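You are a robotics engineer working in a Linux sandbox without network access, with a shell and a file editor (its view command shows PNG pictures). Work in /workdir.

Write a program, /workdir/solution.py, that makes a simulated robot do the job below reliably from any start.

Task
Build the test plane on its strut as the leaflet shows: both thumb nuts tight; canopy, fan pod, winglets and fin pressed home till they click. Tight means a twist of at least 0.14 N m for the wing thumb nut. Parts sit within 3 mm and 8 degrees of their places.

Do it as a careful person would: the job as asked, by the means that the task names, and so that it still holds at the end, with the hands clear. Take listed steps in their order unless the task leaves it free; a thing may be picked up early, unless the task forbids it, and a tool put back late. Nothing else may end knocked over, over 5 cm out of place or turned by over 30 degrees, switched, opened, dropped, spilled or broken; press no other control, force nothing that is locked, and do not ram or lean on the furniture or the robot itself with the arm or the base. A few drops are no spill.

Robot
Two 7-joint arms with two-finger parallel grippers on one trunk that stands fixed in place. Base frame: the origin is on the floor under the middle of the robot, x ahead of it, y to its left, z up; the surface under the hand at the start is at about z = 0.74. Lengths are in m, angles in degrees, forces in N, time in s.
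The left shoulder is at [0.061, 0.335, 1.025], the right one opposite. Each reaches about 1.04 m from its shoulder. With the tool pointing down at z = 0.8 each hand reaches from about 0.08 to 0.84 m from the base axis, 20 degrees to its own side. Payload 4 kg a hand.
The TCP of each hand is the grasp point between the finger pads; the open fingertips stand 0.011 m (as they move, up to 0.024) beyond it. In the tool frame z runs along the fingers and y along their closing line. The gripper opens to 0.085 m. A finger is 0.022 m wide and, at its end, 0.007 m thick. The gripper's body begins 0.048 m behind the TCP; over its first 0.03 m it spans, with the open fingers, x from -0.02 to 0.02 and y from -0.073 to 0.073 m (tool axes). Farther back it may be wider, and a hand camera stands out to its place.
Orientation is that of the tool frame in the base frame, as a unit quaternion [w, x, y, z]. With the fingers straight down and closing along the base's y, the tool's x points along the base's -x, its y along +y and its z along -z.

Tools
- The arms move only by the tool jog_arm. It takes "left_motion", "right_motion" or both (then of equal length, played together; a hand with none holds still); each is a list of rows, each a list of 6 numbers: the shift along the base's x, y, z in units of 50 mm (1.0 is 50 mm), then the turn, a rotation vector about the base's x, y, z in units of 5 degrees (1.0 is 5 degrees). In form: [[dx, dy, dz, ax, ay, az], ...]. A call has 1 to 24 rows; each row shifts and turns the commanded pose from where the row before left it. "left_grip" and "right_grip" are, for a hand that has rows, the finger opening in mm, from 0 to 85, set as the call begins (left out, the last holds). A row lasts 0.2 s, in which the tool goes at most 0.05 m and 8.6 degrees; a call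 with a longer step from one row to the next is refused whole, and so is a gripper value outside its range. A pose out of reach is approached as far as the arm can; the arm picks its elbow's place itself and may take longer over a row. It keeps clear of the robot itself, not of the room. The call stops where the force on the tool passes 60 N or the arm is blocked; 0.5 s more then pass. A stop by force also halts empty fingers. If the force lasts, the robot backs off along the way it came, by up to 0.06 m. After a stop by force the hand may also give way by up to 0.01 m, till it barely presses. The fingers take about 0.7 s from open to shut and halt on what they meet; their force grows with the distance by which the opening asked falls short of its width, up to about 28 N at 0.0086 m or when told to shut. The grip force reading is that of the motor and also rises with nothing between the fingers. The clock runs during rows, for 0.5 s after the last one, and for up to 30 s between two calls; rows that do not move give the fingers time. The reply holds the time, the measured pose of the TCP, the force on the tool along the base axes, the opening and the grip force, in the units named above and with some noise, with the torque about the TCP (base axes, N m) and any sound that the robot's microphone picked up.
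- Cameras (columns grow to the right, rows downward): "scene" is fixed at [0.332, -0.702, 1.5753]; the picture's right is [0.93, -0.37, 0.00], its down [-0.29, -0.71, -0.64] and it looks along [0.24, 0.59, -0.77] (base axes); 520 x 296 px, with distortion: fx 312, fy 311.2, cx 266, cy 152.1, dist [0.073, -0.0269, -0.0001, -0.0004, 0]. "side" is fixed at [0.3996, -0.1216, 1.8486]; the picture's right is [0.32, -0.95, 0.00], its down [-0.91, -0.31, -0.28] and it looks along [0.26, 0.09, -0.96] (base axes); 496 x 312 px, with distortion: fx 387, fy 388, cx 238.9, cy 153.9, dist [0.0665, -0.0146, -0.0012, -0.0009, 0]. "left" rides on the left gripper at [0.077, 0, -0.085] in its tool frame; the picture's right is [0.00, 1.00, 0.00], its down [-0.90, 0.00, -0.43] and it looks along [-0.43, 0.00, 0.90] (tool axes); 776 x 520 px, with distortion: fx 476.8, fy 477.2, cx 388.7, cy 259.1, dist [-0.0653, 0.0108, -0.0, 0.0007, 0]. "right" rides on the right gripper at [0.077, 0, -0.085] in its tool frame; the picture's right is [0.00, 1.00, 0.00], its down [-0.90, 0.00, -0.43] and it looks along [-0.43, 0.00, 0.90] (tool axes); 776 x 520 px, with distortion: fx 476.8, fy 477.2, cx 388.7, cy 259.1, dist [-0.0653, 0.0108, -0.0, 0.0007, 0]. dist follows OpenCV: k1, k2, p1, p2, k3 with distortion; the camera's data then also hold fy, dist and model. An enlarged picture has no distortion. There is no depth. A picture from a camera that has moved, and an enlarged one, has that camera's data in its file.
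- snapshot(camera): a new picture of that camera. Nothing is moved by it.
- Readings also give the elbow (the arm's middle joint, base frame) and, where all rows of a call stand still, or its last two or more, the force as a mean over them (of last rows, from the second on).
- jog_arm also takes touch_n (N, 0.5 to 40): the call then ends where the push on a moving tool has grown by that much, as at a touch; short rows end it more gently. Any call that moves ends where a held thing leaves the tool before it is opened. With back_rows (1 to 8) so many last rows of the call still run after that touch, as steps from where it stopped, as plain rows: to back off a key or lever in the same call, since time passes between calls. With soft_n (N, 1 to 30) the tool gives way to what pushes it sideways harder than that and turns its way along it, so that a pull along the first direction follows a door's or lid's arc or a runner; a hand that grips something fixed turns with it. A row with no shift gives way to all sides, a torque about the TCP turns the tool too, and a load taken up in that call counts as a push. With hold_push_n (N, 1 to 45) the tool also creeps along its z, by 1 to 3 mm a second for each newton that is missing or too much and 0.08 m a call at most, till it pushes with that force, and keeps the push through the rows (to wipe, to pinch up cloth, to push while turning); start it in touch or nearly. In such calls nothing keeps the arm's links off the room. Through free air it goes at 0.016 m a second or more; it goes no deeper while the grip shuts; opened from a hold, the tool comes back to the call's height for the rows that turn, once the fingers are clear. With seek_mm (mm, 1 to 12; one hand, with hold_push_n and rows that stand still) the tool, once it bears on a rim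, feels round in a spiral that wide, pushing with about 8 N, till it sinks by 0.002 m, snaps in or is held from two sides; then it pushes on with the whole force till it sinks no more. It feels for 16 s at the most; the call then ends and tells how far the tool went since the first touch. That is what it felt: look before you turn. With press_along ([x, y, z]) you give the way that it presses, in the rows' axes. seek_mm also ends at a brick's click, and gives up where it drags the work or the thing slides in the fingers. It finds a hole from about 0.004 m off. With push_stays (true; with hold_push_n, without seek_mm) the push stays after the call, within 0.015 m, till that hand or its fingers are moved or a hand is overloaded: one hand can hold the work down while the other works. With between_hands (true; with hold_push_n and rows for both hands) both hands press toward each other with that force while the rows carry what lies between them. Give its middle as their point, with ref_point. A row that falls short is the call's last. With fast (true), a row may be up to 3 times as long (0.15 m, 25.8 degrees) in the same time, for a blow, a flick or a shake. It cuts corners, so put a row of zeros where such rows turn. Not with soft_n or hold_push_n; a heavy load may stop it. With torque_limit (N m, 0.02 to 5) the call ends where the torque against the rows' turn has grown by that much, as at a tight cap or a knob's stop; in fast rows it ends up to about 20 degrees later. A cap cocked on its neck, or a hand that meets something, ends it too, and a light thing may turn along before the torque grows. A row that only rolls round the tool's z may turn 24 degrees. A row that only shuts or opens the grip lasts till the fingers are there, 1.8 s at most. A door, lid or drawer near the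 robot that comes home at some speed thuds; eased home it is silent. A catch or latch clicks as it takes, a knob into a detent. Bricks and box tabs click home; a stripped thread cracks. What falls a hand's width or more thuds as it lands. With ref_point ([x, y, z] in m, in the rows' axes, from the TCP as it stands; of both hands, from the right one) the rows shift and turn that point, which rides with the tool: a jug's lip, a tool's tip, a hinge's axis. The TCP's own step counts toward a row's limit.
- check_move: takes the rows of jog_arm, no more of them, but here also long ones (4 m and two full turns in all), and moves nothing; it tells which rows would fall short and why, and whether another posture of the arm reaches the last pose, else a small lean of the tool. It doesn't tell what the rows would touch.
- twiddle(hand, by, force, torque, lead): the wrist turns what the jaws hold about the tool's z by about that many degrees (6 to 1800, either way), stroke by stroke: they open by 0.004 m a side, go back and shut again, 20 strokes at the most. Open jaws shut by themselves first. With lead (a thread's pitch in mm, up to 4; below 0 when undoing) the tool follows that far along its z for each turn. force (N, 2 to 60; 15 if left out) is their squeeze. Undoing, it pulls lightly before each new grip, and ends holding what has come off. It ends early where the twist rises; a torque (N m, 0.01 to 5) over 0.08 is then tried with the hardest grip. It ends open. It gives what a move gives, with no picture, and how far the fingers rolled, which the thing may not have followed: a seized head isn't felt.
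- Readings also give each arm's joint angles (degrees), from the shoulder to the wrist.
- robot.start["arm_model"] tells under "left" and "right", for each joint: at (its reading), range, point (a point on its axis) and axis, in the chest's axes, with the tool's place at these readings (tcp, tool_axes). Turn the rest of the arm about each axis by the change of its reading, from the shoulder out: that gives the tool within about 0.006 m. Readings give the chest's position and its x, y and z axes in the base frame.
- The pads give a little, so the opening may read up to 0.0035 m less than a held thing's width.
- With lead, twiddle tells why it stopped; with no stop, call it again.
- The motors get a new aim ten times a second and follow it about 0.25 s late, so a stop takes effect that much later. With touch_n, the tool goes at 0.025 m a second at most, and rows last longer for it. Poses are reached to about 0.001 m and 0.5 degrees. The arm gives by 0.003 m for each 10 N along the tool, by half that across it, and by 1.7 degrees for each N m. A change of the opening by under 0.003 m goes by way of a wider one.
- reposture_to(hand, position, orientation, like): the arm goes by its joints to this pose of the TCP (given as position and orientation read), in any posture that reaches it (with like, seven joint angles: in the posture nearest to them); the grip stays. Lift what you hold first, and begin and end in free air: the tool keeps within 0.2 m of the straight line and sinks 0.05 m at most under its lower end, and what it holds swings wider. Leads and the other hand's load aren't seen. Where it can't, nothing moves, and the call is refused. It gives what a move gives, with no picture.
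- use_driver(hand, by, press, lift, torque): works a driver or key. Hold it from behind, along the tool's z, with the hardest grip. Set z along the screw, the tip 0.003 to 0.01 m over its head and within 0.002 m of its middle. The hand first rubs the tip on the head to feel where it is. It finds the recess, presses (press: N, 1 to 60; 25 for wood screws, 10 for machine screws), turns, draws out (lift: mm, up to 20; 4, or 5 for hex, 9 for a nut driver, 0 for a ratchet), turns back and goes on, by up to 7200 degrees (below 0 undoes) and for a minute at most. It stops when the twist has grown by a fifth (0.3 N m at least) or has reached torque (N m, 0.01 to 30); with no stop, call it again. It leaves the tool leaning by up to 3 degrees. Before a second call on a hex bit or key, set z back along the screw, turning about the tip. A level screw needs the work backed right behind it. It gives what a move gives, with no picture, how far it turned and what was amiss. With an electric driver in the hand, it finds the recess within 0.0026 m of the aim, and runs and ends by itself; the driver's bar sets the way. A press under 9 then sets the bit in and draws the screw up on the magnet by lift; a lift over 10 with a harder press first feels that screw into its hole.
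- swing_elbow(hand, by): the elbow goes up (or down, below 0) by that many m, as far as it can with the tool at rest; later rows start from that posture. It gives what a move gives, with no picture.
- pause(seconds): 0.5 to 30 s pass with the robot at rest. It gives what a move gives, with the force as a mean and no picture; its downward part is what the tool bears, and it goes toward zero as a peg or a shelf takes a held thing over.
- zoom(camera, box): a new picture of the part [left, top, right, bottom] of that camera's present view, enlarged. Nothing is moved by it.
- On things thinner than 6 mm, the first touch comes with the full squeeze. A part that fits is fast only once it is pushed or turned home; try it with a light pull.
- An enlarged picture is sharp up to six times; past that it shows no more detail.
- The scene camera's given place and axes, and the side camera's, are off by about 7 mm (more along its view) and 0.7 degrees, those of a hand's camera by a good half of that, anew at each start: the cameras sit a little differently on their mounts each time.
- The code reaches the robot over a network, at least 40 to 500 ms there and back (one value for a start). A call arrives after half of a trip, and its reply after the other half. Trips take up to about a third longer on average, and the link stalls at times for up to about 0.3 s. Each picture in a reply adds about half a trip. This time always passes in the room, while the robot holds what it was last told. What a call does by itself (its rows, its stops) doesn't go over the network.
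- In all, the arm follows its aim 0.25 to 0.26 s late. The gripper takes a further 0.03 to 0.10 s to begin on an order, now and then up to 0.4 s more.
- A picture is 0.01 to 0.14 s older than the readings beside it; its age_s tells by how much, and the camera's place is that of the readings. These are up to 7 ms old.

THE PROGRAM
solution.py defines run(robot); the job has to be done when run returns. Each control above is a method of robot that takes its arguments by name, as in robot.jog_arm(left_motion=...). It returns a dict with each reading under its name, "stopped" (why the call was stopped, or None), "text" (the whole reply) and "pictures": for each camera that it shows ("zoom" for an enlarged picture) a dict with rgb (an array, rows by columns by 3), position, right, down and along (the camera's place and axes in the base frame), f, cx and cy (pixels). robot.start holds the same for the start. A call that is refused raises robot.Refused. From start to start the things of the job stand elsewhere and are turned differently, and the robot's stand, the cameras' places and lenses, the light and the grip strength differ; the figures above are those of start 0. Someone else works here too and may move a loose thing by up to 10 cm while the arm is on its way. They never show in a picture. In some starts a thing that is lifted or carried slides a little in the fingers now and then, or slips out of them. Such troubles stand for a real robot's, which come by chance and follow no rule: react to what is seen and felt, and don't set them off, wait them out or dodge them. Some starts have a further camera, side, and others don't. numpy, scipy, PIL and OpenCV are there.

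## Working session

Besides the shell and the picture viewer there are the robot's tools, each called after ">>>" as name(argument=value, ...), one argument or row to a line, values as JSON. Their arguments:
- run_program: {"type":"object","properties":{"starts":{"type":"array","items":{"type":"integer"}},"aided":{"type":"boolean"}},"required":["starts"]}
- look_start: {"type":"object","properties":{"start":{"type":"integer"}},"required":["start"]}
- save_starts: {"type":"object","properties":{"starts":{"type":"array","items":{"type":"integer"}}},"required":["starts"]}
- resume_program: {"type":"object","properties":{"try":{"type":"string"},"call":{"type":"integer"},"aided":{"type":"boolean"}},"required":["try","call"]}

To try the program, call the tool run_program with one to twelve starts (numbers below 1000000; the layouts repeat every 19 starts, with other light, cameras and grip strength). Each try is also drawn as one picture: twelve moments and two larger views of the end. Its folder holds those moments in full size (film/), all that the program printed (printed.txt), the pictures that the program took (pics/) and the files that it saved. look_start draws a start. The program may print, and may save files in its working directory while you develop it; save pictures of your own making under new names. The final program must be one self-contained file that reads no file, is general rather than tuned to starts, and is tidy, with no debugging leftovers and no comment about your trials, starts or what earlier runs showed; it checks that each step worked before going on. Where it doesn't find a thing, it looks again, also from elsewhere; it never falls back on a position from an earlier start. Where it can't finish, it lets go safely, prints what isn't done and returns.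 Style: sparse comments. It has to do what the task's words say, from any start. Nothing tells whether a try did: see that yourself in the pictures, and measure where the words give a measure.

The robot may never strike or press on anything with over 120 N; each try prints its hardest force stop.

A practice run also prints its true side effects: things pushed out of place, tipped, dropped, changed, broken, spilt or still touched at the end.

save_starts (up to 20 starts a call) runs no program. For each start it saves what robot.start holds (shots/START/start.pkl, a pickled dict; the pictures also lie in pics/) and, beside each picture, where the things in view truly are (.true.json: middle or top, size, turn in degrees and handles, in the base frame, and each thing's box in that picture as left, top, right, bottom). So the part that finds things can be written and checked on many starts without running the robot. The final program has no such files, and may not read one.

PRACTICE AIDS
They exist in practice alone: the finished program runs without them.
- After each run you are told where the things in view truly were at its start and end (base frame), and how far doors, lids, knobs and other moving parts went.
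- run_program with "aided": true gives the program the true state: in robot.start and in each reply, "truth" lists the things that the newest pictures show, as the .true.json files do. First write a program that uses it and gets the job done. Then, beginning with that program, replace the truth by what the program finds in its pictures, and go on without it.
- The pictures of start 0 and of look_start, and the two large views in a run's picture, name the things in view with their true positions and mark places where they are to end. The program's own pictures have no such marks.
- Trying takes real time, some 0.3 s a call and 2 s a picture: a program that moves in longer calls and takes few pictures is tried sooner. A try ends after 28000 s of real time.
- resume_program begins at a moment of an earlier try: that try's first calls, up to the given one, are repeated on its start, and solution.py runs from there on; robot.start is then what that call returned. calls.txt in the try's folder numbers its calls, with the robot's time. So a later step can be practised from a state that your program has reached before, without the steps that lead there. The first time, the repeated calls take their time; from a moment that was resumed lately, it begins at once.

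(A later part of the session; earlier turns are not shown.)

```bash
cd /workdir && cat src/d_hand.py src/e_scene.py
```

```text
# ------------------------------------------------------------------ motion

class Trouble(Exception):
    """A step did not work; it may be tried again."""


STILL = [0.0] * 6
TRAVEL_Z, STEEPEST = 0.97, 72


def rows_between(A, B, speed=48 * MM):
    shift, spin = B[:3, 3] - A[:3, 3], rotvec(B[:3, :3] @ A[:3, :3].T)
    if norm(shift) < 1e-5 and norm(spin) < 0.01:
        return []
    n = int(np.ceil(max(norm(shift) / speed, norm(spin) / 8.4)))
    return [[float(v) for v in np.r_[shift / n / 0.05, spin / n / 5]]] * n


def nearest_on(path, point):
    spots = [a + (b - a) * np.clip((point - a) @ (b - a) / (norm(b - a) ** 2 + 1e-12), 0, 1) for a, b in zip(path, path[1:])]
    return min(spots, key=lambda spot: norm(spot - point))


class Hand:
    """One arm with its gripper and camera. `aim` follows the commanded pose of the tool."""
    UPPER, FORE, WRIST = 0.4210, 0.3145, 0.3095

    def __init__(self, robot, side, start):
        self.robot, self.side = robot, side
        model = start["arm_model"][side]
        joints = apply(pose(start["chest position"], np.array(start["chest axes"]).T), model["point"])
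        self.mirror = -np.sign(model["axis"][0][2])
        self.shoulder = np.r_[joints[0, :2], joints[1, 2]]
        self.home = pose(self.shoulder + [0.24, 0, 0.03], UPRIGHT)
        self.mount, self.offset = np.eye(4), np.zeros(3)
        self.lens = View(start["pictures"][side], self.mount)
        self.heard, self.holding = [], False
        self.take(robot.start)
        self.aim, self.aim_known = self.at, False

    def arm(self, T):
        """From the shoulder to the wrist, for one pose or many."""
        return T[..., :3, 3] - self.WRIST * T[..., :3, 2] - self.shoulder

    def spare(self, T):
        """By how much the arm could stretch further."""
        return self.UPPER + self.FORE - norm(self.arm(T))

    def posture(self, T):
        """The joint angles with the elbow up, and whether the arm can take them."""
        x, y, z = np.moveaxis(self.arm(T), -1, 0)
        a, b = self.UPPER, self.FORE
        c = np.clip(np.sqrt(x * x + y * y + z * z), 0.29, a + b - 1e-6)
        pan = np.arctan2(y, x)
        lean = np.arccos(np.clip(z / c, -1, 1)) - np.arccos((a * a + c * c - b * b) / (2 * a * c))
        bend = np.pi - np.arccos((a * a + b * b - c * c) / (2 * a * b))
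        M = Rotation.from_euler("zy", np.stack([-pan, -lean - bend], -1)).as_matrix() @ T[..., :3, :3]
        joints = np.degrees(np.stack([-pan, lean, 0 * pan, bend, np.arctan2(M[..., 1, 2], M[..., 0, 2]),
                                      np.arccos(M[..., 2, 2]), np.arctan2(-M[..., 2, 1], M[..., 2, 0])], -1))
        able = np.all(np.abs(joints[..., 4:] - [0, 62.5, 0]) < [110, 50.5, 145], -1) & (c > 0.3) & (self.spare(T) > 0)
        return joints * np.resize([self.mirror, 1], 7), able

    def within_reach(self, T, spare=6 * MM):
        """The pose, drawn towards the shoulder as far as the arm's length demands."""
        arm, T = self.arm(T), T.copy()
        room = np.sqrt(np.maximum((self.UPPER + self.FORE - spare) ** 2 - arm[..., 2] ** 2, 0))
        T[..., :2, 3] += arm[..., :2] * np.minimum(room / norm(arm[..., :2]) - 1, 0)[..., None]
        return T

    def overhead(self, T):
        T = T.copy()
        T[..., 2, 3] = np.maximum(T[..., 2, 3], TRAVEL_Z)
        return self.within_reach(T, 20 * MM)

    def strain(self, T):
        """What it costs the arm to work at a pose; infinite where it cannot."""
        spare, arm, tilt = self.spare(T), self.arm(T), np.degrees(np.arccos(np.clip(-T[..., 2, 2], -1, 1)))
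        inwards = -np.sign(self.shoulder[1]) * np.degrees(np.arctan2(arm[..., 1], arm[..., 0]))
        able = (spare > 7 * MM) & (tilt < STEEPEST) & (inwards > -70) & (inwards < 58)
        able &= self.posture(T)[1] & self.posture(self.overhead(T))[1]
        return np.where(able, tilt / 50 + 15 * np.maximum(0.025 - spare, 0) + np.maximum(inwards - 35, 0) / 100, np.inf)

    def take(self, reply):
        self.reply = reply
        w, x, y, z = reply[self.side + "_orientation"]
        self.at = pose(reply[self.side + "_position"] - self.offset, Rotation.from_quat([x, y, z, w]).as_matrix())
        self.opening = reply[self.side + "_grip_width"] / MM
        self.joints = np.array(reply[self.side + "_joint angles"])
        self.force = np.array(reply[self.side + "_ft_force"])
        self.heard += [line[7:] for line in reply["text"].splitlines() if line.startswith("heard: ")]
        return reply

    def jog(self, rows, grip=None, **options):
        for i in range(0, len(rows), 24):
            options[self.side + "_motion"] = rows[i:i + 24]
            if grip is not None:
                options[self.side + "_grip"], self.holding = float(np.clip(grip, 0, 85)), grip == 0
            if self.take(self.robot.jog_arm(**options))["stopped"]:
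                break

    def follow(self, legs, grip=None, rest=1, **options):
        """Goes through (pose, step length) pairs on straight lines; tells whether it got to the last."""
        poses = [self.aim] + [T for T, _ in legs]
        rows = [row for A, (B, speed) in zip(poses, legs) for row in rows_between(A, B, speed)]
        self.jog(rows + [STILL] * max(rest, not rows), grip, **options)
        distance, turning = apart(self.at, poses[-1])
        if "on the row's line" in self.reply["text"]:
            self.aim = pose(nearest_on([T[:3, 3] for T in poses], self.at[:3, 3]), self.at[:3, :3])
        elif self.reply["stopped"] or "out of reach" in self.reply["text"]:
            self.aim, self.aim_known = self.at, False
        else:
            self.aim = poses[-1].copy()
            if norm(self.force) < 3:
                self.aim[:3, :3] = turn(rotvec(self.at[:3, :3] @ self.aim[:3, :3].T), 0.3) @ self.aim[:3, :3]
        return not self.reply["stopped"] and distance < 7 * MM and turning < 2.5

    def line(self, T, speed=25 * MM, **options):
        return self.follow([(T, speed)], **options)

    def home_in(self, T, tolerance):
        """Every move ends a little off its aim, so small ones follow until one ends close enough."""
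        for _ in range(4):
            if apart(self.at, T)[0] > tolerance:
                self.line(shifted(self.aim, 0.6 * (T - self.at)[:3, 3]), 2 * MM, rest=0)

    def grip(self, opening):
        self.jog([STILL], opening)

    def push(self, direction, force, **options):
        self.jog([STILL] * 6, hold_push_n=force, press_along=direction.tolist(), **options)
        self.aim, self.aim_known = self.at, False

    def roll(self, degrees, grip, **options):
        """Sets the fingers, then turns the tool about its own axis; tells whether it got all the way."""
        n = int(abs(degrees) / 23) + 1
        self.jog([STILL] * 2 + [STILL[:3] + (self.aim[:3, 2] * degrees / n / 5).tolist()] * n, grip, **options)
        self.aim = self.at if self.reply["stopped"] else self.aim @ pose(R=turn(EZ, degrees))
        return not self.reply["stopped"]

    def twist(self, torque):
        """Gives what is between the fingers up to a quarter turn; tells whether it met the torque."""
        reply = self.take(self.robot.twiddle(hand=self.side, by=90, lead=THREAD_PITCH / MM, torque=torque))
        self.aim, self.aim_known = self.at, False
        return "torque asked" in reply["text"]

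    def reposture(self, T):
        x, y, z, w = Rotation.from_matrix(T[:3, :3]).as_quat()
        joints, able = self.posture(T)
        like = {"like": joints.tolist()} if able else {}
        try:
            self.take(self.robot.reposture_to(hand=self.side, position=(T[:3, 3] + self.offset).tolist(),
                                              orientation=[w, x, y, z], **like))
        except self.robot.Refused as error:
            raise Trouble(f"the {self.side} arm finds no way") from error
        self.aim_known = not self.reply["stopped"]
        self.aim = T if self.aim_known else self.at

    def crossing(self, A, B):
        """Poses from A to B, turning the way round that keeps the last joint within its range."""
        x, y, z, w = Rotation.from_matrix(B[:3, :3] @ A[:3, :3].T).as_quat()
        yaw = np.degrees(2 * np.arctan2(z, w))
        lean = rotvec(turn(EZ, -yaw) @ B[:3, :3] @ A[:3, :3].T)
        (before, usual), after = self.posture(A), self.posture(B)[0]
        expected = heading(self.arm(B)) - heading(self.arm(A)) - self.mirror * (after - (before if usual else self.joints))[6]
        yaw += 360 * np.round((expected - yaw) / 360)
        n = int(np.ceil(max(1, norm(B[:3, 3] - A[:3, 3]) / 0.044, np.hypot(yaw, norm(lean)) / 8.2)))
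        return [self.within_reach(pose(A[:3, 3] + u * (B - A)[:3, 3], turn(EZ, u * yaw) @ turn(lean, u) @ A[:3, :3]))
                for u in np.arange(1, n + 1) / n]

    def travel(self, way_in, way_out=(), grip=None):
        """Leaves by one list of poses, crosses at the travelling height and comes in by another."""
        start, end = self.overhead(([self.aim] + list(way_out))[-1]), self.overhead(way_in[0])
        legs = [(T, 15 * MM) for T in way_out] + [(start, 35 * MM)] + [(T, 48 * MM) for T in self.crossing(start, end)]
        arrived = self.follow(legs, grip, rest=0)
        if self.reply["stopped"] or self.at[2, 3] < TRAVEL_Z - 0.05:
            raise Trouble(f"the {self.side} hand was stopped on its way")
        if not (arrived and self.aim_known and abs(self.joints[2]) < 18):
            self.reposture(end)
        if apart(end, way_in[-1])[0] > 0.1 * MM and not self.follow([(T, 30 * MM) for T in way_in]):
            raise Trouble(f"the {self.side} hand does not get there")

    def picture(self, target=None, radius=0.0):
        """A view of the hand's camera, enlarged around the target if there is one."""
        if target is None:
            picture = self.robot.snapshot(camera=self.side)["pictures"][self.side]
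        else:
            lens = self.lens
            lens.stated = self.at @ CAMERA_IN_TOOL
            share = radius * lens.f[0] / norm(target - lens.T[:3, 3]) / (lens.size[1] / 2)
            half = lens.size / 2 * np.clip(share, 0.25, 1)
            centre = np.clip(lens.project(target), half, lens.size - half)
            reply = self.robot.zoom(camera=self.side, box=[int(v) for v in np.r_[centre - half, centre + half]])
            picture = reply["pictures"]["zoom"]
        view = View(picture, self.mount)
        view.stated = shifted(view.stated, -self.offset)
        view.blockers = [(gripper(round(self.opening), False), self.at)]
        return view

    def viewpoint(self, target, distance, yaw, lean=0):
        """A pose from which the camera looks at the target, leaning outwards as far as needed."""
        outwards = unit(cross(target - self.shoulder, EZ))
        for more in range(0, 61, 5):
            R = turn(outwards, more) @ turn(EZ, yaw) @ UPRIGHT @ turn(EY, lean)
            T = pose(target - R @ apply(CAMERA_IN_TOOL, EZ * distance), R)
            if self.spare(T) > 0.03 and self.strain(T) < np.inf:
                return T
        return None


# ------------------------------------------------------------------- scene

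ON_TABLE = np.array([5e-3, 5e-3, 2e-4, 1e-5, 1e-5, 0.15])
IN_RACK = np.array([1e-3, 1e-3, 2e-4, 0.01, 0.01, 0.01])
ANY_WAY = np.array([5e-3, 5e-3, 8e-3, 0.2, 0.2, 0.1])
PROPPED = {"wing", "tailplane"}
ROUND = {"thumb nut", "aerial"}
TWO_ENDED = {"servo", "canopy", "wing", "tailplane", "fan pod"}
RACK_SLOTS = [(kind, pose([0, y * MM, z * MM]))
              for kind, y, z in (("fin", 0, 4.8), ("winglet", -44.5, 11), ("winglet", -88, 11), ("aerial", -130, 8))]
RACK_DEPTH, KIT_RADIUS = 14 * MM, 0.62


class Part:
    """`T` is None while it is lost or in a hand; `views` show it where it is; `depth` is how far it is in a slot."""

    def __init__(self, kind):
        self.kind, self.shape = kind, SHAPES[kind]
        self.mounted, self.hold = False, None
        self.lose(None)

    @property
    def centre(self):
        return apply(self.T, self.shape.middle)

    def lose(self, near):
        self.T, self.views, self.last_seen, self.depth, self.studied = None, [], near, 0.0, False


def shown_share(view, shape, T, others):
    points = apply(T, shape.skin[::len(shape.skin) // 40 + 1])
    return 1 - view.hidden(points, others).mean()


def best_views(views, shape, T, others, most=4):
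    merits = [shown_share(v, shape, T, others) ** 2 * np.sqrt(v.f[0] / norm(T[:3, 3] - v.T[:3, 3])) for v in views]
    return [views[i] for i in np.argsort(merits)[::-1][:most] if merits[i] > 2]


def sweep(view, free, shape, colours, point, up, level):
    """Poses on one face that agree with a patch of colour, the best first."""
    guesses = [onto_blob(view, free, shape, shape.resting(up, yaw, point, level), colours, point)
               for yaw in np.arange(0, 360, 6 if shape.radius > 0.1 else 15)]
    return sorted(((likeness([(view, free)], shape, T)[0], T) for T in guesses), key=lambda g: -g[0])


def find_fuselage(views):
    sights = [(view, view.uncovered([])) for view in views]
    level = TABLE_Z + DECK_HEIGHT
    guesses = [pose(point - turn(EZ, yaw) @ [0.093, 0, 0], turn(EZ, yaw)) for view, free in sights
               for area, point in blobs(view, free, ["wood"], level, False) if 2e-3 < area < 5e-3 for yaw in range(0, 360, 6)]
    scores = [likeness(sights, FUSELAGE, T, False)[0] for T in guesses]
    return guesses[np.argmax(scores)] if max(scores, default=0) > 0.55 else None


def calibrate(views, T):
    """Fits the fuselage and the mount of the camera that took the views."""
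    mount, best = views[0].mount, None
    for shift in [0 * EX] + [s * 6 * MM * axis for axis in (EX, EY, EZ) for s in (1, -1)]:
        mount[:] = pose(shift)
        fit = fit_edges(views, FUSELAGE, T, [5e-3, 5e-3, 3e-4, 1e-5, 1e-5, 0.02],
                        [16, 13, 10, 8, 6, 5, 4, 3, 2, 1.5, 1, 1], mount_slack=np.repeat([4e-3, 8e-3], 3))
        if best is None or fit.score > best[0].score:
            best = fit, mount.copy()
        if fit.score > 0.53:
            break
    mount[:] = best[1]
    return best[0]


class Floor:
    """Where bare mat was seen, and how high the unknown things beside it may be."""
    CELL, CORNER, SIZE = 4 * MM, np.array([0.1, -1.1]), (290, 600)

    def __init__(self, views, known):
        cells = np.moveaxis(np.indices(self.SIZE), 0, -1) * self.CELL + self.CORNER
        self.points = np.dstack([cells, np.full(self.SIZE, TABLE_Z)])
        self.bare, taken = np.zeros((2,) + self.SIZE, bool)
        for view in views:
            pixels = view.project(self.points)
            seen = view.inside(pixels) & (norm(self.points - view.T[:3, 3]) < 0.9)
            x, y = pixels[seen].round().astype(int).T
            mat = view.colours == CODE["mat"]
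            light = view.tones(0.7)[..., 0]
            sure = mat & (light > np.median(light[mat]) - 0.35) if mat.any() else mat
            self.bare[seen] |= cv2.erode(sure.astype(np.uint8), np.ones((3, 3)))[y, x] > 0
            taken[seen] |= (view.uncovered(known) & ~mat)[y, x]
        taken = cv2.morphologyEx((taken & ~self.bare).astype(np.uint8), cv2.MORPH_OPEN, np.ones((2, 2))) > 0
        self.raise_over(taken)

    def raise_over(self, taken):
        # A thing may rise away from the robot as steeply as the leaflet does; past the mat's ends there may be a wall.
        depth = np.cumsum(taken, 0)
        depth -= np.maximum.accumulate(depth * self.bare, 0)
        height = taken * (16 * MM + 1.45 * self.CELL * np.maximum(depth - 4, 0)) * (np.cumsum(self.bare, 0) > 0)
        height[:, self.bare.sum(0) < 10] = 1
        self.top = TABLE_Z + cv2.dilate(height, np.ones((3, 3)))

    def cell(self, points):
        index = np.clip(np.round((points[..., :2] - self.CORNER) / self.CELL), 0, np.array(self.SIZE) - 1).astype(int)
        return index[..., 0], index[..., 1]

    def gap_under(self, points):
        return (points[:, 2] - self.top[self.cell(points)]).min()

    def room(self, things):
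        """For each cell, the distance to the nearest that is not bare mat."""
        bare = (self.bare & (self.top <= TABLE_Z)).astype(np.uint8)
        for shape, T in things:
            for solid in shape.solids:
                cv2.fillConvexPoly(bare, cv2.convexHull(np.c_[self.cell(apply(T, solid.corners))[::-1]].astype(np.int32)), 0)
        return cv2.distanceTransform(bare, cv2.DIST_L2, 5) * self.CELL


class Scene:
    """What is known of the fuselage, the rack, the parts and the mat around them."""

    def __init__(self, plane, places):
        self.plane, self.rack, self.places, self.filled = plane, None, places, {}
        kinds = ["wing", "tailplane", "canopy", "battery", "fan pod", "servo", "servo", "receiver", "nose weight",
                 "thumb nut", "thumb nut"] + [kind for kind, _ in RACK_SLOTS]
        self.parts = [Part(kind) for kind in kinds]
        self.traces, self.floor = [], None

    def things(self, but=()):
        fixed = [(FUSELAGE, self.plane)] + [(RACK, self.rack)] * (self.rack is not None)
        return fixed + [(p.shape, p.T) for p in self.parts if p.T is not None and p not in but]

    def base(self, place):
        """The shape and pose of the thing that carries the place."""
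        if place.base is None:
            return FUSELAGE, self.plane
        part = self.filled.get(place.base)
        return SHAPES[place.base.kind], self.seat(place.base) if part is None else part.T

    def seat(self, place):
        return self.base(place)[1] @ place.T

    def planned(self, before=None):
        """The parts still to be mounted, in their places."""
        places = itertools.takewhile(lambda place: place is not before, self.places)
        return [(SHAPES[place.kind], self.seat(place)) for place in places if place not in self.filled]

    def settle(self, part, T, views, depth=0.0):
        part.T, part.views, part.depth = T, list(views), depth
        self.traces.append((part.shape, T))

    def fill(self, place, part):
        part.mounted, self.filled[place] = True, part

    def empty(self, place):
        if place in self.filled:
            self.filled.pop(place).mounted = False

    def find_rack(self, views):
        others = self.things()
        for view in views:
            free = view.uncovered(others)
            for area, point in blobs(view, free, ["dark", "red", "navy"], TABLE_Z + 17 * MM):
                if not 0.0095 < area < 0.02 or norm(point - self.plane[:3, 3]) > KIT_RADIUS:
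                    continue
                score, T = sweep(view, free, RACK, ["dark"], point, EZ, TABLE_Z)[0]
                seen = best_views(views, RACK, T, others)
                fit = fit_edges(seen, RACK, T, ON_TABLE, [10, 6, 4, 2, 1.5], others)
                if score > 0.5 and fit.score > 0.35:
                    sights = [(v, v.uncovered(others)) for v in seen]
                    self.rack = max(fit.T, turned(fit.T, turn(EZ, 180), apply(fit.T, RACK.middle)), key=lambda T: sum(
                        likeness(sights, SHAPES[kind], T @ slot, False)[0] for kind, slot in RACK_SLOTS))
                    return

    def find_racked(self, part, views):
        """Looks for the part in the slots of its kind that no other part fills."""
        others = self.things([part])
        for T in [self.rack @ slot for kind, slot in RACK_SLOTS if kind == part.kind and self.rack is not None]:
            seen = best_views(views, part.shape, T, others, 2)
            alike = likeness([(v, v.uncovered([t for t in others if t[0] is not RACK])) for v in seen], part.shape, T, False)[0]
            if alike > 0.4 and all(norm(P[:3, 3] - T[:3, 3]) > 0.02 for shape, P in others if shape is part.shape):
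                return self.settle(part, T, views, RACK_DEPTH)

    def refit(self, part, T, views, reaches):
        others = self.things([part])
        if part.kind in PROPPED and not part.depth:
            fit = fit_edges(views, part.shape, T, ANY_WAY, reaches, others)
            if angle(fit.T[:3, 2], EZ) > 6 or fit.T[2, 3] > TABLE_Z + 5 * MM:
                return fit
            T, reaches = part.shape.landed(fit.T, EZ), reaches[-4:]
        slack = (IN_RACK if part.depth else ON_TABLE) * np.r_[[1] * 5, part.kind not in ROUND or T[2, 2] ** 2 < 0.9]
        return fit_edges(views, part.shape, T, slack, reaches, others)

    def either_end(self, part, T, views, reaches):
        """The fits from the pose and from its half turn, the better first."""
        fit = self.refit(part, T, views, reaches)
        if part.kind not in TWO_ENDED or abs(fit.T[2, 2]) < 0.7:
            return fit, fit
        other = self.refit(part, turned(fit.T, turn(fit.T[:3, 2], 180), apply(fit.T, part.shape.middle)), views, reaches)
        return (fit, other) if fit.score >= other.score else (other, fit)

    def check(self, part, view):
        """Refines the part's pose from a close view; tells whether it is still there."""
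        others = self.things([part])
        if shown_share(view, part.shape, part.T, others) < 0.3:
            return True
        earlier = best_views(part.views, part.shape, part.T, others, 2) if part.kind in PROPPED else []
        fit = self.refit(part, part.T, [view] + earlier, [3, 2, 1.5, 1, 0.7])
        free = view.uncovered([thing for thing in others if not (part.depth and thing[0] in (RACK, FUSELAGE))])
        alike, area = likeness([(view, free)], part.shape, fit.T, not part.depth)
        if area > 60 * MM ** 2 and (alike < 0.5 or fit.score < 0.12):
            return False
        self.settle(part, fit.T, part.views + [view], part.depth)
        return True

    def aligned(self, place, view, others, but=()):
        """The pose of the place's base as this view shows it."""
        shape, T = self.base(place)
        mounted = [(p.shape, p.T) for p in self.parts if p.mounted and p not in but and p.shape is not shape]
        if place.base is None:
            return fit_edges([view], joined([(shape, T)] + mounted, T), T, [1e-3, 1e-3, 1e-4, 1e-5, 1e-5, 1e-3],
                             [2, 1.5, 1, 0.7], others).T
        return fit_edges([view], shape, T, [1e-3, 1e-3, 2e-4, 1e-5, 1e-5, 4e-3], [2.5, 1.5, 1, 0.7], others + mounted).T

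    def in_place(self, part, place, view):
        """The part's pose in or just over its place, measured against the base; None if it is not to be seen there."""
        seen = self.aligned(place, view, [(part.shape, part.T)], [part]) @ inv(self.base(place)[1])
        others = [(shape, seen @ P) for shape, P in self.things([part])]
        slack = [6e-4, 6e-4, 1e-3, 0.02, 0.02, 0.01 * (part.kind not in ROUND)]
        fits = [fit_edges([view], part.shape, shifted(seen @ part.T, lift * MM * EZ), slack, [2, 1.5, 1, 0.7], others)
                for lift in (0, 3, 6, 9)]
        fit = max(fits, key=lambda fit: fit.score + 0.12 * (fit is fits[0]))
        alike = likeness([(view, view.uncovered([]))], part.shape, fit.T, False)[0]
        return inv(seen) @ fit.T if fit.score > 0.45 and fit.count > 15 and alike > 0.25 else None

    def recognise(self, part, views, fallen=False):
        """Looks for the part among the patches of colour that nothing else accounts for."""
        shape, others = part.shape, self.things([part])
        colours = {s.colour for s in shape.solids}
        free = {view: view.uncovered(others) for view in views}
        ups = shape.rests if fallen else [EZ]
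        size = ConvexHull(shape.corners).area / 4
        seeds = [(abs(np.log(area / size)), view, point) for view in views
                 for area, point in blobs(view, free[view], colours, TABLE_Z + 12 * MM)
                 if 0.25 < area / size < 2.5 and norm(point - self.plane[:3, 3]) < KIT_RADIUS]
        best, tried = (0, None), []
        for _, view, point in sorted(seeds, key=lambda seed: seed[0]):
            if sum(norm(point - p) < 0.02 for p in tried) > 1:
                continue
            tried.append(point)
            guesses = sorted((sweep(view, free[view], shape, colours, point, up, TABLE_Z)[0] for up in ups),
                             key=lambda g: -g[0])
            for score, T in guesses[:3]:
                if score < 0.4:
                    break
                seen = best_views(views, shape, T, others)
                reaches = [12, 9, 6, 4, 3, 2, 1.5, 1] if part.kind in PROPPED else [4, 3, 2, 1.5, 1]
                fit = self.either_end(part, T, seen, reaches)[0]
                alike = likeness([(v, free[v]) for v in seen], shape, fit.T)[0]
                if alike > 0.6 and alike + fit.score > best[0]:
                    best = alike + fit.score, fit.T
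            if best[0] > 1.4:
                break
        if best[0] > 1.0:
            self.settle(part, best[1], views)
```

```bash
cd /workdir && cat src/f_plan.py
```

```text
# ---------------------------------------------------------------- planning

# For each kind: the closing direction (degrees from its x), width, middle of the grip and a cost.
ALL_ROUND = range(0, 180, 15)
PINCHES = {
    "nose weight": [(90, 22, (0, 0, 13), 0), (0, 14, (0, 0, 13), 0.1)],
    "battery": [(90, 23, (0, 0, 17), 0), (0, 44, (0, 0, 17), 0.2)],
    "receiver": [(90, 24, (0, 0, 17), 0), (0, 14, (0, 0, 17), 0.1)],
    "servo": [(90, 11.8, (2, 0, 14), 0), (0, 32, (0, 0, 18), 1)] + [(a, 11.8, (5.5, 0, 32), 1.2) for a in (0, 90)],
    "canopy": [(90, 38, (x, 0, 11), abs(x) / 30) for x in (0, -25, 25)],
    "tailplane": [(0, 40.4, (0, y, 9), abs(y) / 24) for y in (0, 14, -14, 24, -24)],
    "wing": [(90, 18, (-2, 0, 20), 0), (0, 40.5, (-2.2, 0, 20), 0.4)],
    "thumb nut": [(a, 19.7, (0, 0, 12), 0) for a in ALL_ROUND],
    "winglet": [(90, 4, (-5, 0, 24), 0)],
    "fan pod": [(90, 30, (-2, 0, 31), 0), (0, 41.1, (0.5, 0, 31), 0.3)],
    "aerial": [(a, 9.8, (0, 0, 21), 0) for a in ALL_ROUND],
    "fin": [(90, 4, (-6, 0, 38), 0)],
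}
# By how many degrees the closing line may be rolled and turned off a pinch when a part is only shifted.
ASKEW = {"nose weight": (10, 45), "battery": (20, 45), "receiver": (10, 45), "servo": (10, 45), "canopy": (30, 15),
         "tailplane": (30, 15), "wing": (10, 15), "thumb nut": (20, 0), "fan pod": (0, 45)}
PAD = np.array([(s * x, 0, z) for s in (1, -1) for x, z in ((7, 9), (9.8, 7.8), (11, 5), (11, -28))]) * MM


class Place:
    """Where a part goes on its base (mm). It enters by `depth`, the pads keep `low` over the part's foot, and it
    is let go `short` of its place."""

    def __init__(self, kind, base, at, depth, low, short=0, spins=(0,), rolls=(0,), clicks=False):
        self.kind, self.base, self.T = kind, base, pose(np.array(at) * MM)
        self.depth, self.low, self.short = depth * MM, low * MM, short * MM
        self.spins, self.rolls, self.clicks = spins, rolls, clicks


def leaflet():
    """The places in the order of the leaflet's steps."""
    either, round_ = (0, 180), range(0, 360, 30)
    tailplane = Place("tailplane", None, (TAIL_X, 0, 0), 8, 0.5)
    wing = Place("wing", None, (STUD_X, 0, 0), 22, 10)
    return [Place("nose weight", None, (127.35, 0, -7), 12.3, 12, 2.5, either),
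            Place("battery", None, (93.05, 0, -13.7), 19, 17, 4, either),
            Place("receiver", None, (58.8, 0, -13.7), 19, 17, 4, either),
            *[Place("servo", None, (x, 0, -15), 15, 17.5) for x in (-56.35, -92.4)],
            Place("canopy", None, (93.05, 0, 0), 16, 3, clicks=True),
            tailplane, wing,
            *[Place("thumb nut", None, (STUD_X, y, 9.2), 13, 3.5, 4.9, round_) for y in (STUD_Y, -STUD_Y)],
            *[Place("winglet", wing, (-4.1, y, 4.4), 6.3, 12, rolls=(0, 3, -3, 5, -5, 7, -7, 9, -9), clicks=True)
              for y in (141.2, -141.2)],
            Place("fan pod", wing, (-2.1, 0, 12.2), 10.4, 18, clicks=True),
            Place("aerial", None, (-117.5, 0, -9.6), 9.6, 12),
            Place("fin", tailplane, (0, 0, -7.9), 12.4, 22, clicks=True)]


class Grasp:
    """A pose of the tool in a part's frame. A grasp that is not `square` to the part only serves to shift it."""

    def __init__(self, T, width, cost, square=True):
        self.T, self.width, self.cost, self.square = T, width, cost, square

    def fitted(self, shape):
        """The grasp centred on what lies between the pads, if they would hold that."""
        if self.square:
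            return self
        points = apply(inv(self.T), shape.skin) / MM - [0, 0, tip_beyond(self.width)]
        held, beside = (points[within(points, [-9 - m, -42, -35], [9 + m, 42, m - 1.5])] for m in (0, 3))
        if not len(held):
            return None
        held, beside = (p[np.abs(p[:, 1]) < self.width / 2 + 12] for p in (held, beside))
        low, high = held[:, 1].min(initial=0), held[:, 1].max(initial=0)
        if not low < -2 < 2 < high or high - low < 0.6 * self.width or np.ptp(beside[:, 1]) > high - low + 2.5:
            return None
        if abs(held[held[:, 1] > high - 0.7, 2].mean() - held[held[:, 1] < low + 0.7, 2].mean()) > 0.7 * (high - low):
            return None
        shift = 0, (low + high) / 2, tip_beyond(self.width) - tip_beyond(high - low)
        return Grasp(self.T @ pose(np.array(shift) * MM), high - low, self.cost, False)


def grasps(part, ups, low=None, askew=((0, 0, 0),)):
    """The part's pinches at all leans. The pads keep off a table under each of `ups`, and over the level `low`."""
    floors = [(up, (part.shape.corners @ up).min() + 0.7 * MM) for up in ups] + [(EZ, low)] * (low is not None)
    leans = np.array([[turn(EY, lean) @ turn(EZ, flip) @ UPRIGHT for flip in (0, 180)] for lean in range(-180, 180, 5)])
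    found = []
    for (direction, width, middle, cost), (roll, skew, slide) in itertools.product(PINCHES[part.kind], askew):
        square = not (roll or skew or slide)
        R = turn(EZ, direction - 90 + skew) @ turn(EX, roll) @ leans[::2 - square].reshape(-1, 3, 3)
        R = R[np.all([-R[:, :, 2] @ up > np.cos(np.radians(STEEPEST)) for up, _ in floors], 0)]
        pads = np.vstack([PAD + EY * side * (width / 2 + 11) * MM for side in (1, -1)])
        at = (middle + slide * R[:, :, 0]) * MM
        for up, level in floors * 2:
            at += np.outer(np.maximum(level - at @ up - (up @ R @ pads.T).min(1), 0), up)
        at += R[:, :, 2] * (9 - tip_beyond(width)) * MM
        cost += abs(roll) / 25 + abs(skew) / 60 + abs(slide) / 15 + 0.5 * (not square)
        found += [Grasp(pose(p, r), width, cost, square) for p, r in zip(at, R)]
    return found


def steps(poses):
    """Poses along straight lines, closely spaced where the tool is low."""
    found = []
    for A, B in zip(poses, poses[1:]):
        n = int(norm(B[:3, 3] - A[:3, 3]) / (9 * MM if A[2, 3] < poses[0][2, 3] + 0.022 else 18 * MM)) + 1
        found += [shifted(A, (B - A)[:3, 3] * i / n) for i in range(1, n + 1)]
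    return found


class Way:
    """Poses of the tool from a part outwards, with the opening of the fingers."""

    def __init__(self, poses, opening, cost):
        self.poses, self.opening, self.cost = poses, opening, cost


class Space:
    """The room that the things leave for a hand and its load."""
    ROOMY = 5 * MM

    def __init__(self, things, floor):
        self.points = np.vstack([apply(T, shape.skin) for shape, T in things])
        self.floor = floor

    def gap(self, poses, shape, least, on_floor=None):
        """The least gap of the shape at poses that differ by shifts; the search ends once it is under `least`."""
        gap, R = self.ROOMY, poses[0][:3, :3]
        sample = shape.sample @ R.T
        if on_floor is not None and any(self.floor.gap_under(sample + T[:3, 3]) < on_floor for T in poses):
            return -1
        points, shifts = self.points @ R, np.array([T[:3, 3] for T in poses]) @ R
        points = points[within(points, shape.corners.min(0) + shifts.min(0) - gap, shape.corners.max(0) + shifts.max(0) + gap)]
        for solid in shape.solids:
            low, high = solid.corners.min(0), solid.corners.max(0)
            swept = points[within(points, low + shifts.min(0) - gap, high + shifts.max(0) + gap)]
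            for shift in shifts if len(swept) else ():
                near = swept[within(swept, low + shift - gap, high + shift + gap)] - shift
                gap = np.min((near @ solid.planes[:, :3].T + solid.planes[:, 3]).max(1), initial=gap)
                if gap < least:
                    return gap
        return gap

    def cramp(self, gap):
        return (1 - gap / self.ROOMY) ** 2

    def open_way(self, hand, T, width, extras=(14, 8)):
        """How open fingers get to and from a pose."""
        back, best = -T[:3, 2], None
        routes = [[0.07 * back]]
        if back[2] < 0.99:
            aside = unit(back * [1, 1, 0])
            routes += [[0.07 * EZ], [0.07 * aside + 4 * MM * EZ], [0.02 * back, 0.06 * aside + 0.03 * back]]
        if self.gap([T], gripper(round(width)), 0.2 * MM, 0.2 * MM) < 0.2 * MM:
            return None
        for (i, opening), (j, route) in itertools.product(enumerate(round(width + e) for e in extras), enumerate(routes)):
            cost = 0.3 * i + 0.1 * j
            if best is None or cost < best.cost:
                poses = [T, shifted(T, route[0] * 0.025 / norm(route[0]))] + [shifted(T, shift) for shift in route]
                poses = [T] + [hand.within_reach(P) for P in poses[1 + (len(route) > 1):]]
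                gap = self.gap([T, *steps(poses + [hand.overhead(poses[-1])])], gripper(opening), 1 * MM, 0)
                if gap >= 1 * MM and (best is None or cost + self.cramp(gap) < best.cost):
                    best = Way(poses, opening, cost + self.cramp(gap))
        return best

    def laden_way(self, hand, T, grasp, shape, depth=0.0):
        """How a held part gets clear: straight up, or a little up and then aside."""
        rise = max(depth, 3 * MM) + 4 * MM
        routes = [[(rise + 0.012) * EZ]]
        if not depth:
            sides = sorted((turn(EZ, a) @ EX for a in range(0, 360, 30)), key=lambda side: side @ T[:3, 2])
            routes += [[z * EZ, z * EZ + far * side] for far in (0.04, 0.08) for z in (0.02, 8 * MM) for side in sides]
        for i, route in enumerate(routes):
            poses = [T] + [shifted(T, shift) for shift in route]
            if min(map(hand.spare, poses)) < 4 * MM:
                continue
            path = steps(poses + [hand.overhead(poses[-1])])
            clear = [P @ inv(grasp.T) for P in path if P[2, 3] > poses[1][2, 3] - (1e-6 if i else 0.012)]
            gap = self.gap(clear, shape, 1.5 * MM, 0 if i else None)
            if gap >= 1.5 * MM:
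                gap = min(gap + 2 * MM, self.gap(path, gripper(round(grasp.width)), 1 * MM, 0))
                if gap >= 1 * MM:
                    return Way(poses, grasp.width, 0.4 * (i > 0) + 0.5 * self.cramp(gap))
        return None

    def visit(self, hand, grasp, shape, T, depth=0.0, extras=(14, 8)):
        """The ways with open and with laden fingers for a part that stands at T."""
        empty = self.open_way(hand, T @ grasp.T, grasp.width, extras)
        laden = empty and self.laden_way(hand, T @ grasp.T, grasp, shape, depth)
        return laden and (empty, laden)


class Move:
    """One carry by one hand: from where the part is to `goal`, which is a place or a spot on the mat."""

    def __init__(self, hand, grasp, pick, goal, put, cost, offset=None):
        self.hand, self.grasp, self.pick, self.goal, self.put, self.offset = hand, grasp, pick, goal, put, offset
        self.cost, self.landing = cost + sum(way.cost for way in pick + put), goal


class Planner:
    def __init__(self, scene, hands):
        self.scene, self.hands = scene, hands

    def space(self, part, without=(), extra=()):
        return Space(self.scene.things([part, *without]) + list(extra), self.scene.floor)

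    def endings(self, part, place, up):
        """The grasps with which the arms can bring the part to its place, with the turn it then has there."""
        seat = shifted(self.scene.seat(place), place.short * EZ)
        choice, found = [g for g in grasps(part, [up], place.low) if g.cost < 1], []
        for hand, roll, spin in itertools.product(self.hands, place.rolls, place.spins) if choice else ():
            offset = turned(pose(), turn(EX, roll) @ turn(EZ, spin), EZ * place.depth / 2)
            costs = hand.strain(seat @ offset @ np.array([g.T for g in choice])) + abs(roll) / 4
            found += [(cost + g.cost, hand, g, offset, seat @ offset) for cost, g in zip(costs, choice) if cost < np.inf]
        return sorted(found, key=lambda ending: ending[0])

    def rated(self, options, T):
        """(cost, hand, grasp, ...) tuples, in order of cost once the strain of taking the part at T is added."""
        found = []
        for hand in self.hands:
            own = [option for option in options if option[1] is hand]
            costs = hand.strain(T @ np.array([option[2].T for option in own])) if own else ()
            found += [(option[0] + cost, *option[1:]) for option, cost in zip(own, costs) if cost < np.inf]
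        return sorted(found, key=lambda option: option[0])

    def direct(self, part, T, place, space, endings, limit=np.inf):
        """The best single carry from T to the place, if there is one under the limit."""
        best, picks = None, {}
        for cost, hand, grasp, offset, goal in self.rated(endings, T):
            if cost >= limit:
                break
            if (hand, grasp) not in picks:
                picks[hand, grasp] = space.visit(hand, grasp, part.shape, T, part.depth)
            pick = picks[hand, grasp]
            put = pick and space.visit(hand, grasp, part.shape, goal, place.depth - place.short + 3 * MM, (8,))
            if put:
                move = Move(hand, grasp, pick, goal, put, cost, offset)
                if move.cost < limit:
                    best, limit = move, move.cost - 0.1
        return best

    def picks(self, part, space, up, most=6):
        """The best ways of lifting the part that let it be set down again with `up` upwards."""
        roll, skew = ASKEW.get(part.kind, (0, 0))
        ups, found = [part.T[2, :3]] + [up] * int(angle(part.T[2, :3], up) > 45), []
        ways = sorted(itertools.product(range(-roll, roll + 1, 10), range(-skew, skew + 1, 15), (0, 6, -6)), key=any)
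        for askew in ways[:1], ways[1:]:
            options = [(g.cost + angle(g.T[:3, 2], -up) / 100, hand, g)
                       for g in grasps(part, ups, None, askew) for hand in self.hands]
            for cost, hand, grasp in self.rated(options, part.T):
                if len(found) >= most and cost > min(pick[0] for pick in found):
                    break
                grasp = grasp.fitted(part.shape)
                pick = grasp and space.visit(hand, grasp, part.shape, part.T)
                if pick:
                    found.append((cost + pick[0].cost + pick[1].cost, hand, grasp, pick))
            if min((pick[0] for pick in found), default=9) < 1:
                break
        return sorted(found, key=lambda pick: pick[0])[:most]

    def spots(self, part, hand, towards):
        """Roomy spots on the mat in easy reach of the hand, those nearest to a point first."""
        floor = self.scene.floor
        room = floor.room(self.scene.things([part]) + self.scene.planned())[::5, ::5].ravel()
        points = floor.points[::5, ::5].reshape(-1, 3)
        need = 0.035 + min(part.shape.radius, 0.05)
        cost = norm(points - towards) + 4 * np.maximum(need + 0.03 - room, 0)
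        cost[(room < need - 0.015) | (np.abs(norm(points[:, :2] - hand.shoulder[:2]) - 0.54) > 0.2)] = np.inf
        for _ in range(8):
            if cost.min() < np.inf:
                point = points[cost.argmin()]
                cost[norm(points - point) < 0.05] = np.inf
                yield point

    def relay(self, part, place, without=()):
        """A carry to a spot on the mat from which the part gets to its place, or at least nearer to that."""
        space, seat = self.space(part, without), self.scene.seat(place)
        later = self.space(part, without, self.scene.planned(place))
        endings, lying = self.endings(part, place, EZ), part.T[2, :3]
        tilt, fallback = angle(lying, EZ), None
        for up in [EZ] + sorted((u for u in part.shape.rests if 5 < angle(u, EZ) < tilt - 45), key=lambda u: -u[2]):
            for cost, hand, grasp, pick in self.picks(part, space, up):
                carried, options = lying if angle(lying, up) < 45 and not grasp.square else up, []
                for i, point in enumerate(self.spots(part, hand, np.r_[0.5, seat[1, 3] / 2, TABLE_Z])):
                    goals = np.array([part.shape.resting(carried, yaw, point, TABLE_Z) for yaw in range(0, 360, 30)])
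                    for goal, strain in zip(goals, hand.strain(goals @ grasp.T)):
                        if strain < np.inf:
                            onward = self.rated(endings[:60], part.shape.landed(goal, up)) + [(9,)]
                            options.append((strain + onward[0][0] + i / 30, goal))
                for _, goal in sorted(options, key=lambda option: option[0])[:8]:
                    put = space.visit(hand, grasp, part.shape, goal, extras=(14,))
                    if put:
                        move = Move(hand, grasp, pick, goal, put, cost - pick[0].cost - pick[1].cost)
                        move.landing = part.shape.landed(goal, up)
                        onward = up is EZ and self.direct(part, move.landing, place, later, endings)
                        if onward:
                            move.cost += onward.cost
                            return move
                        if tilt > 45 or norm(goal[:3, 3] - part.T[:3, 3]) > 0.1:
                            fallback = fallback or move
            if fallback:
                fallback.cost += 9
                return fallback
        return None

    def next_move(self, part, place, without=()):
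        endings = self.endings(part, place, part.T[2, :3])
        move = self.direct(part, part.T, place, self.space(part, without), endings)
        if (move is None or move.cost > 2) and not part.depth:
            relay = self.relay(part, place, without)
            if relay and (move is None or relay.cost + 0.7 < move.cost):
                return relay
        return move

    def place_for(self, part):
        return next(p for p in self.scene.places if p.kind == part.kind and p not in self.scene.filled)

    def loose(self, point, radius):
        """The parts that lie within a radius of a point, the nearest first."""
        gaps = [(norm(apply(p.T, p.shape.sample)[:, :2] - point[:2]).min(), p) for p in self.scene.parts
                if p.T is not None and not p.mounted and not p.depth]
        return [p for gap, p in sorted(gaps, key=lambda pair: pair[0]) if gap < radius]

    def clearing(self, part, place):
        """A part to be shifted first, with its move: one that the mounted part would shut in."""
        seat = self.scene.seat(place)
        outline = apply(seat, part.shape.sample)
        for other in self.loose(seat[:3, 3], part.shape.radius + 0.09) if part.kind in PROPPED else ():
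            if other is not part and norm(outline[:, :2] - other.centre[:2]).min() < 0.09:
                then = self.picks(other, self.space(other, [part], [(part.shape, seat)]), EZ, 1)
                if then and then[0][0] < 0.8:
                    continue
                now = self.picks(other, self.space(other), EZ, 1)
                move = now and (not then or then[0][0] > now[0][0] + 0.4) and self.relay(other, self.place_for(other))
                if move:
                    return other, move
        return None

    def choose(self, place):
        """The part to be moved next for this place, with its move."""
        parts = [p for p in self.scene.parts if p.kind == place.kind and p.T is not None and not p.mounted]
        moves = [(part, move) for part in parts for move in [self.next_move(part, place)] if move]
        if moves:
            part, move = min(moves, key=lambda pair: pair[1].cost)
            return (move.offset is not None and self.clearing(part, place)) or (part, move)
        for part in parts:
            for other in self.loose(part.centre, part.shape.radius + 0.08):
                if other is not part and self.next_move(part, place, [other]):
                    move = self.relay(other, self.place_for(other))
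                    if move:
                        return other, move
        return None
```

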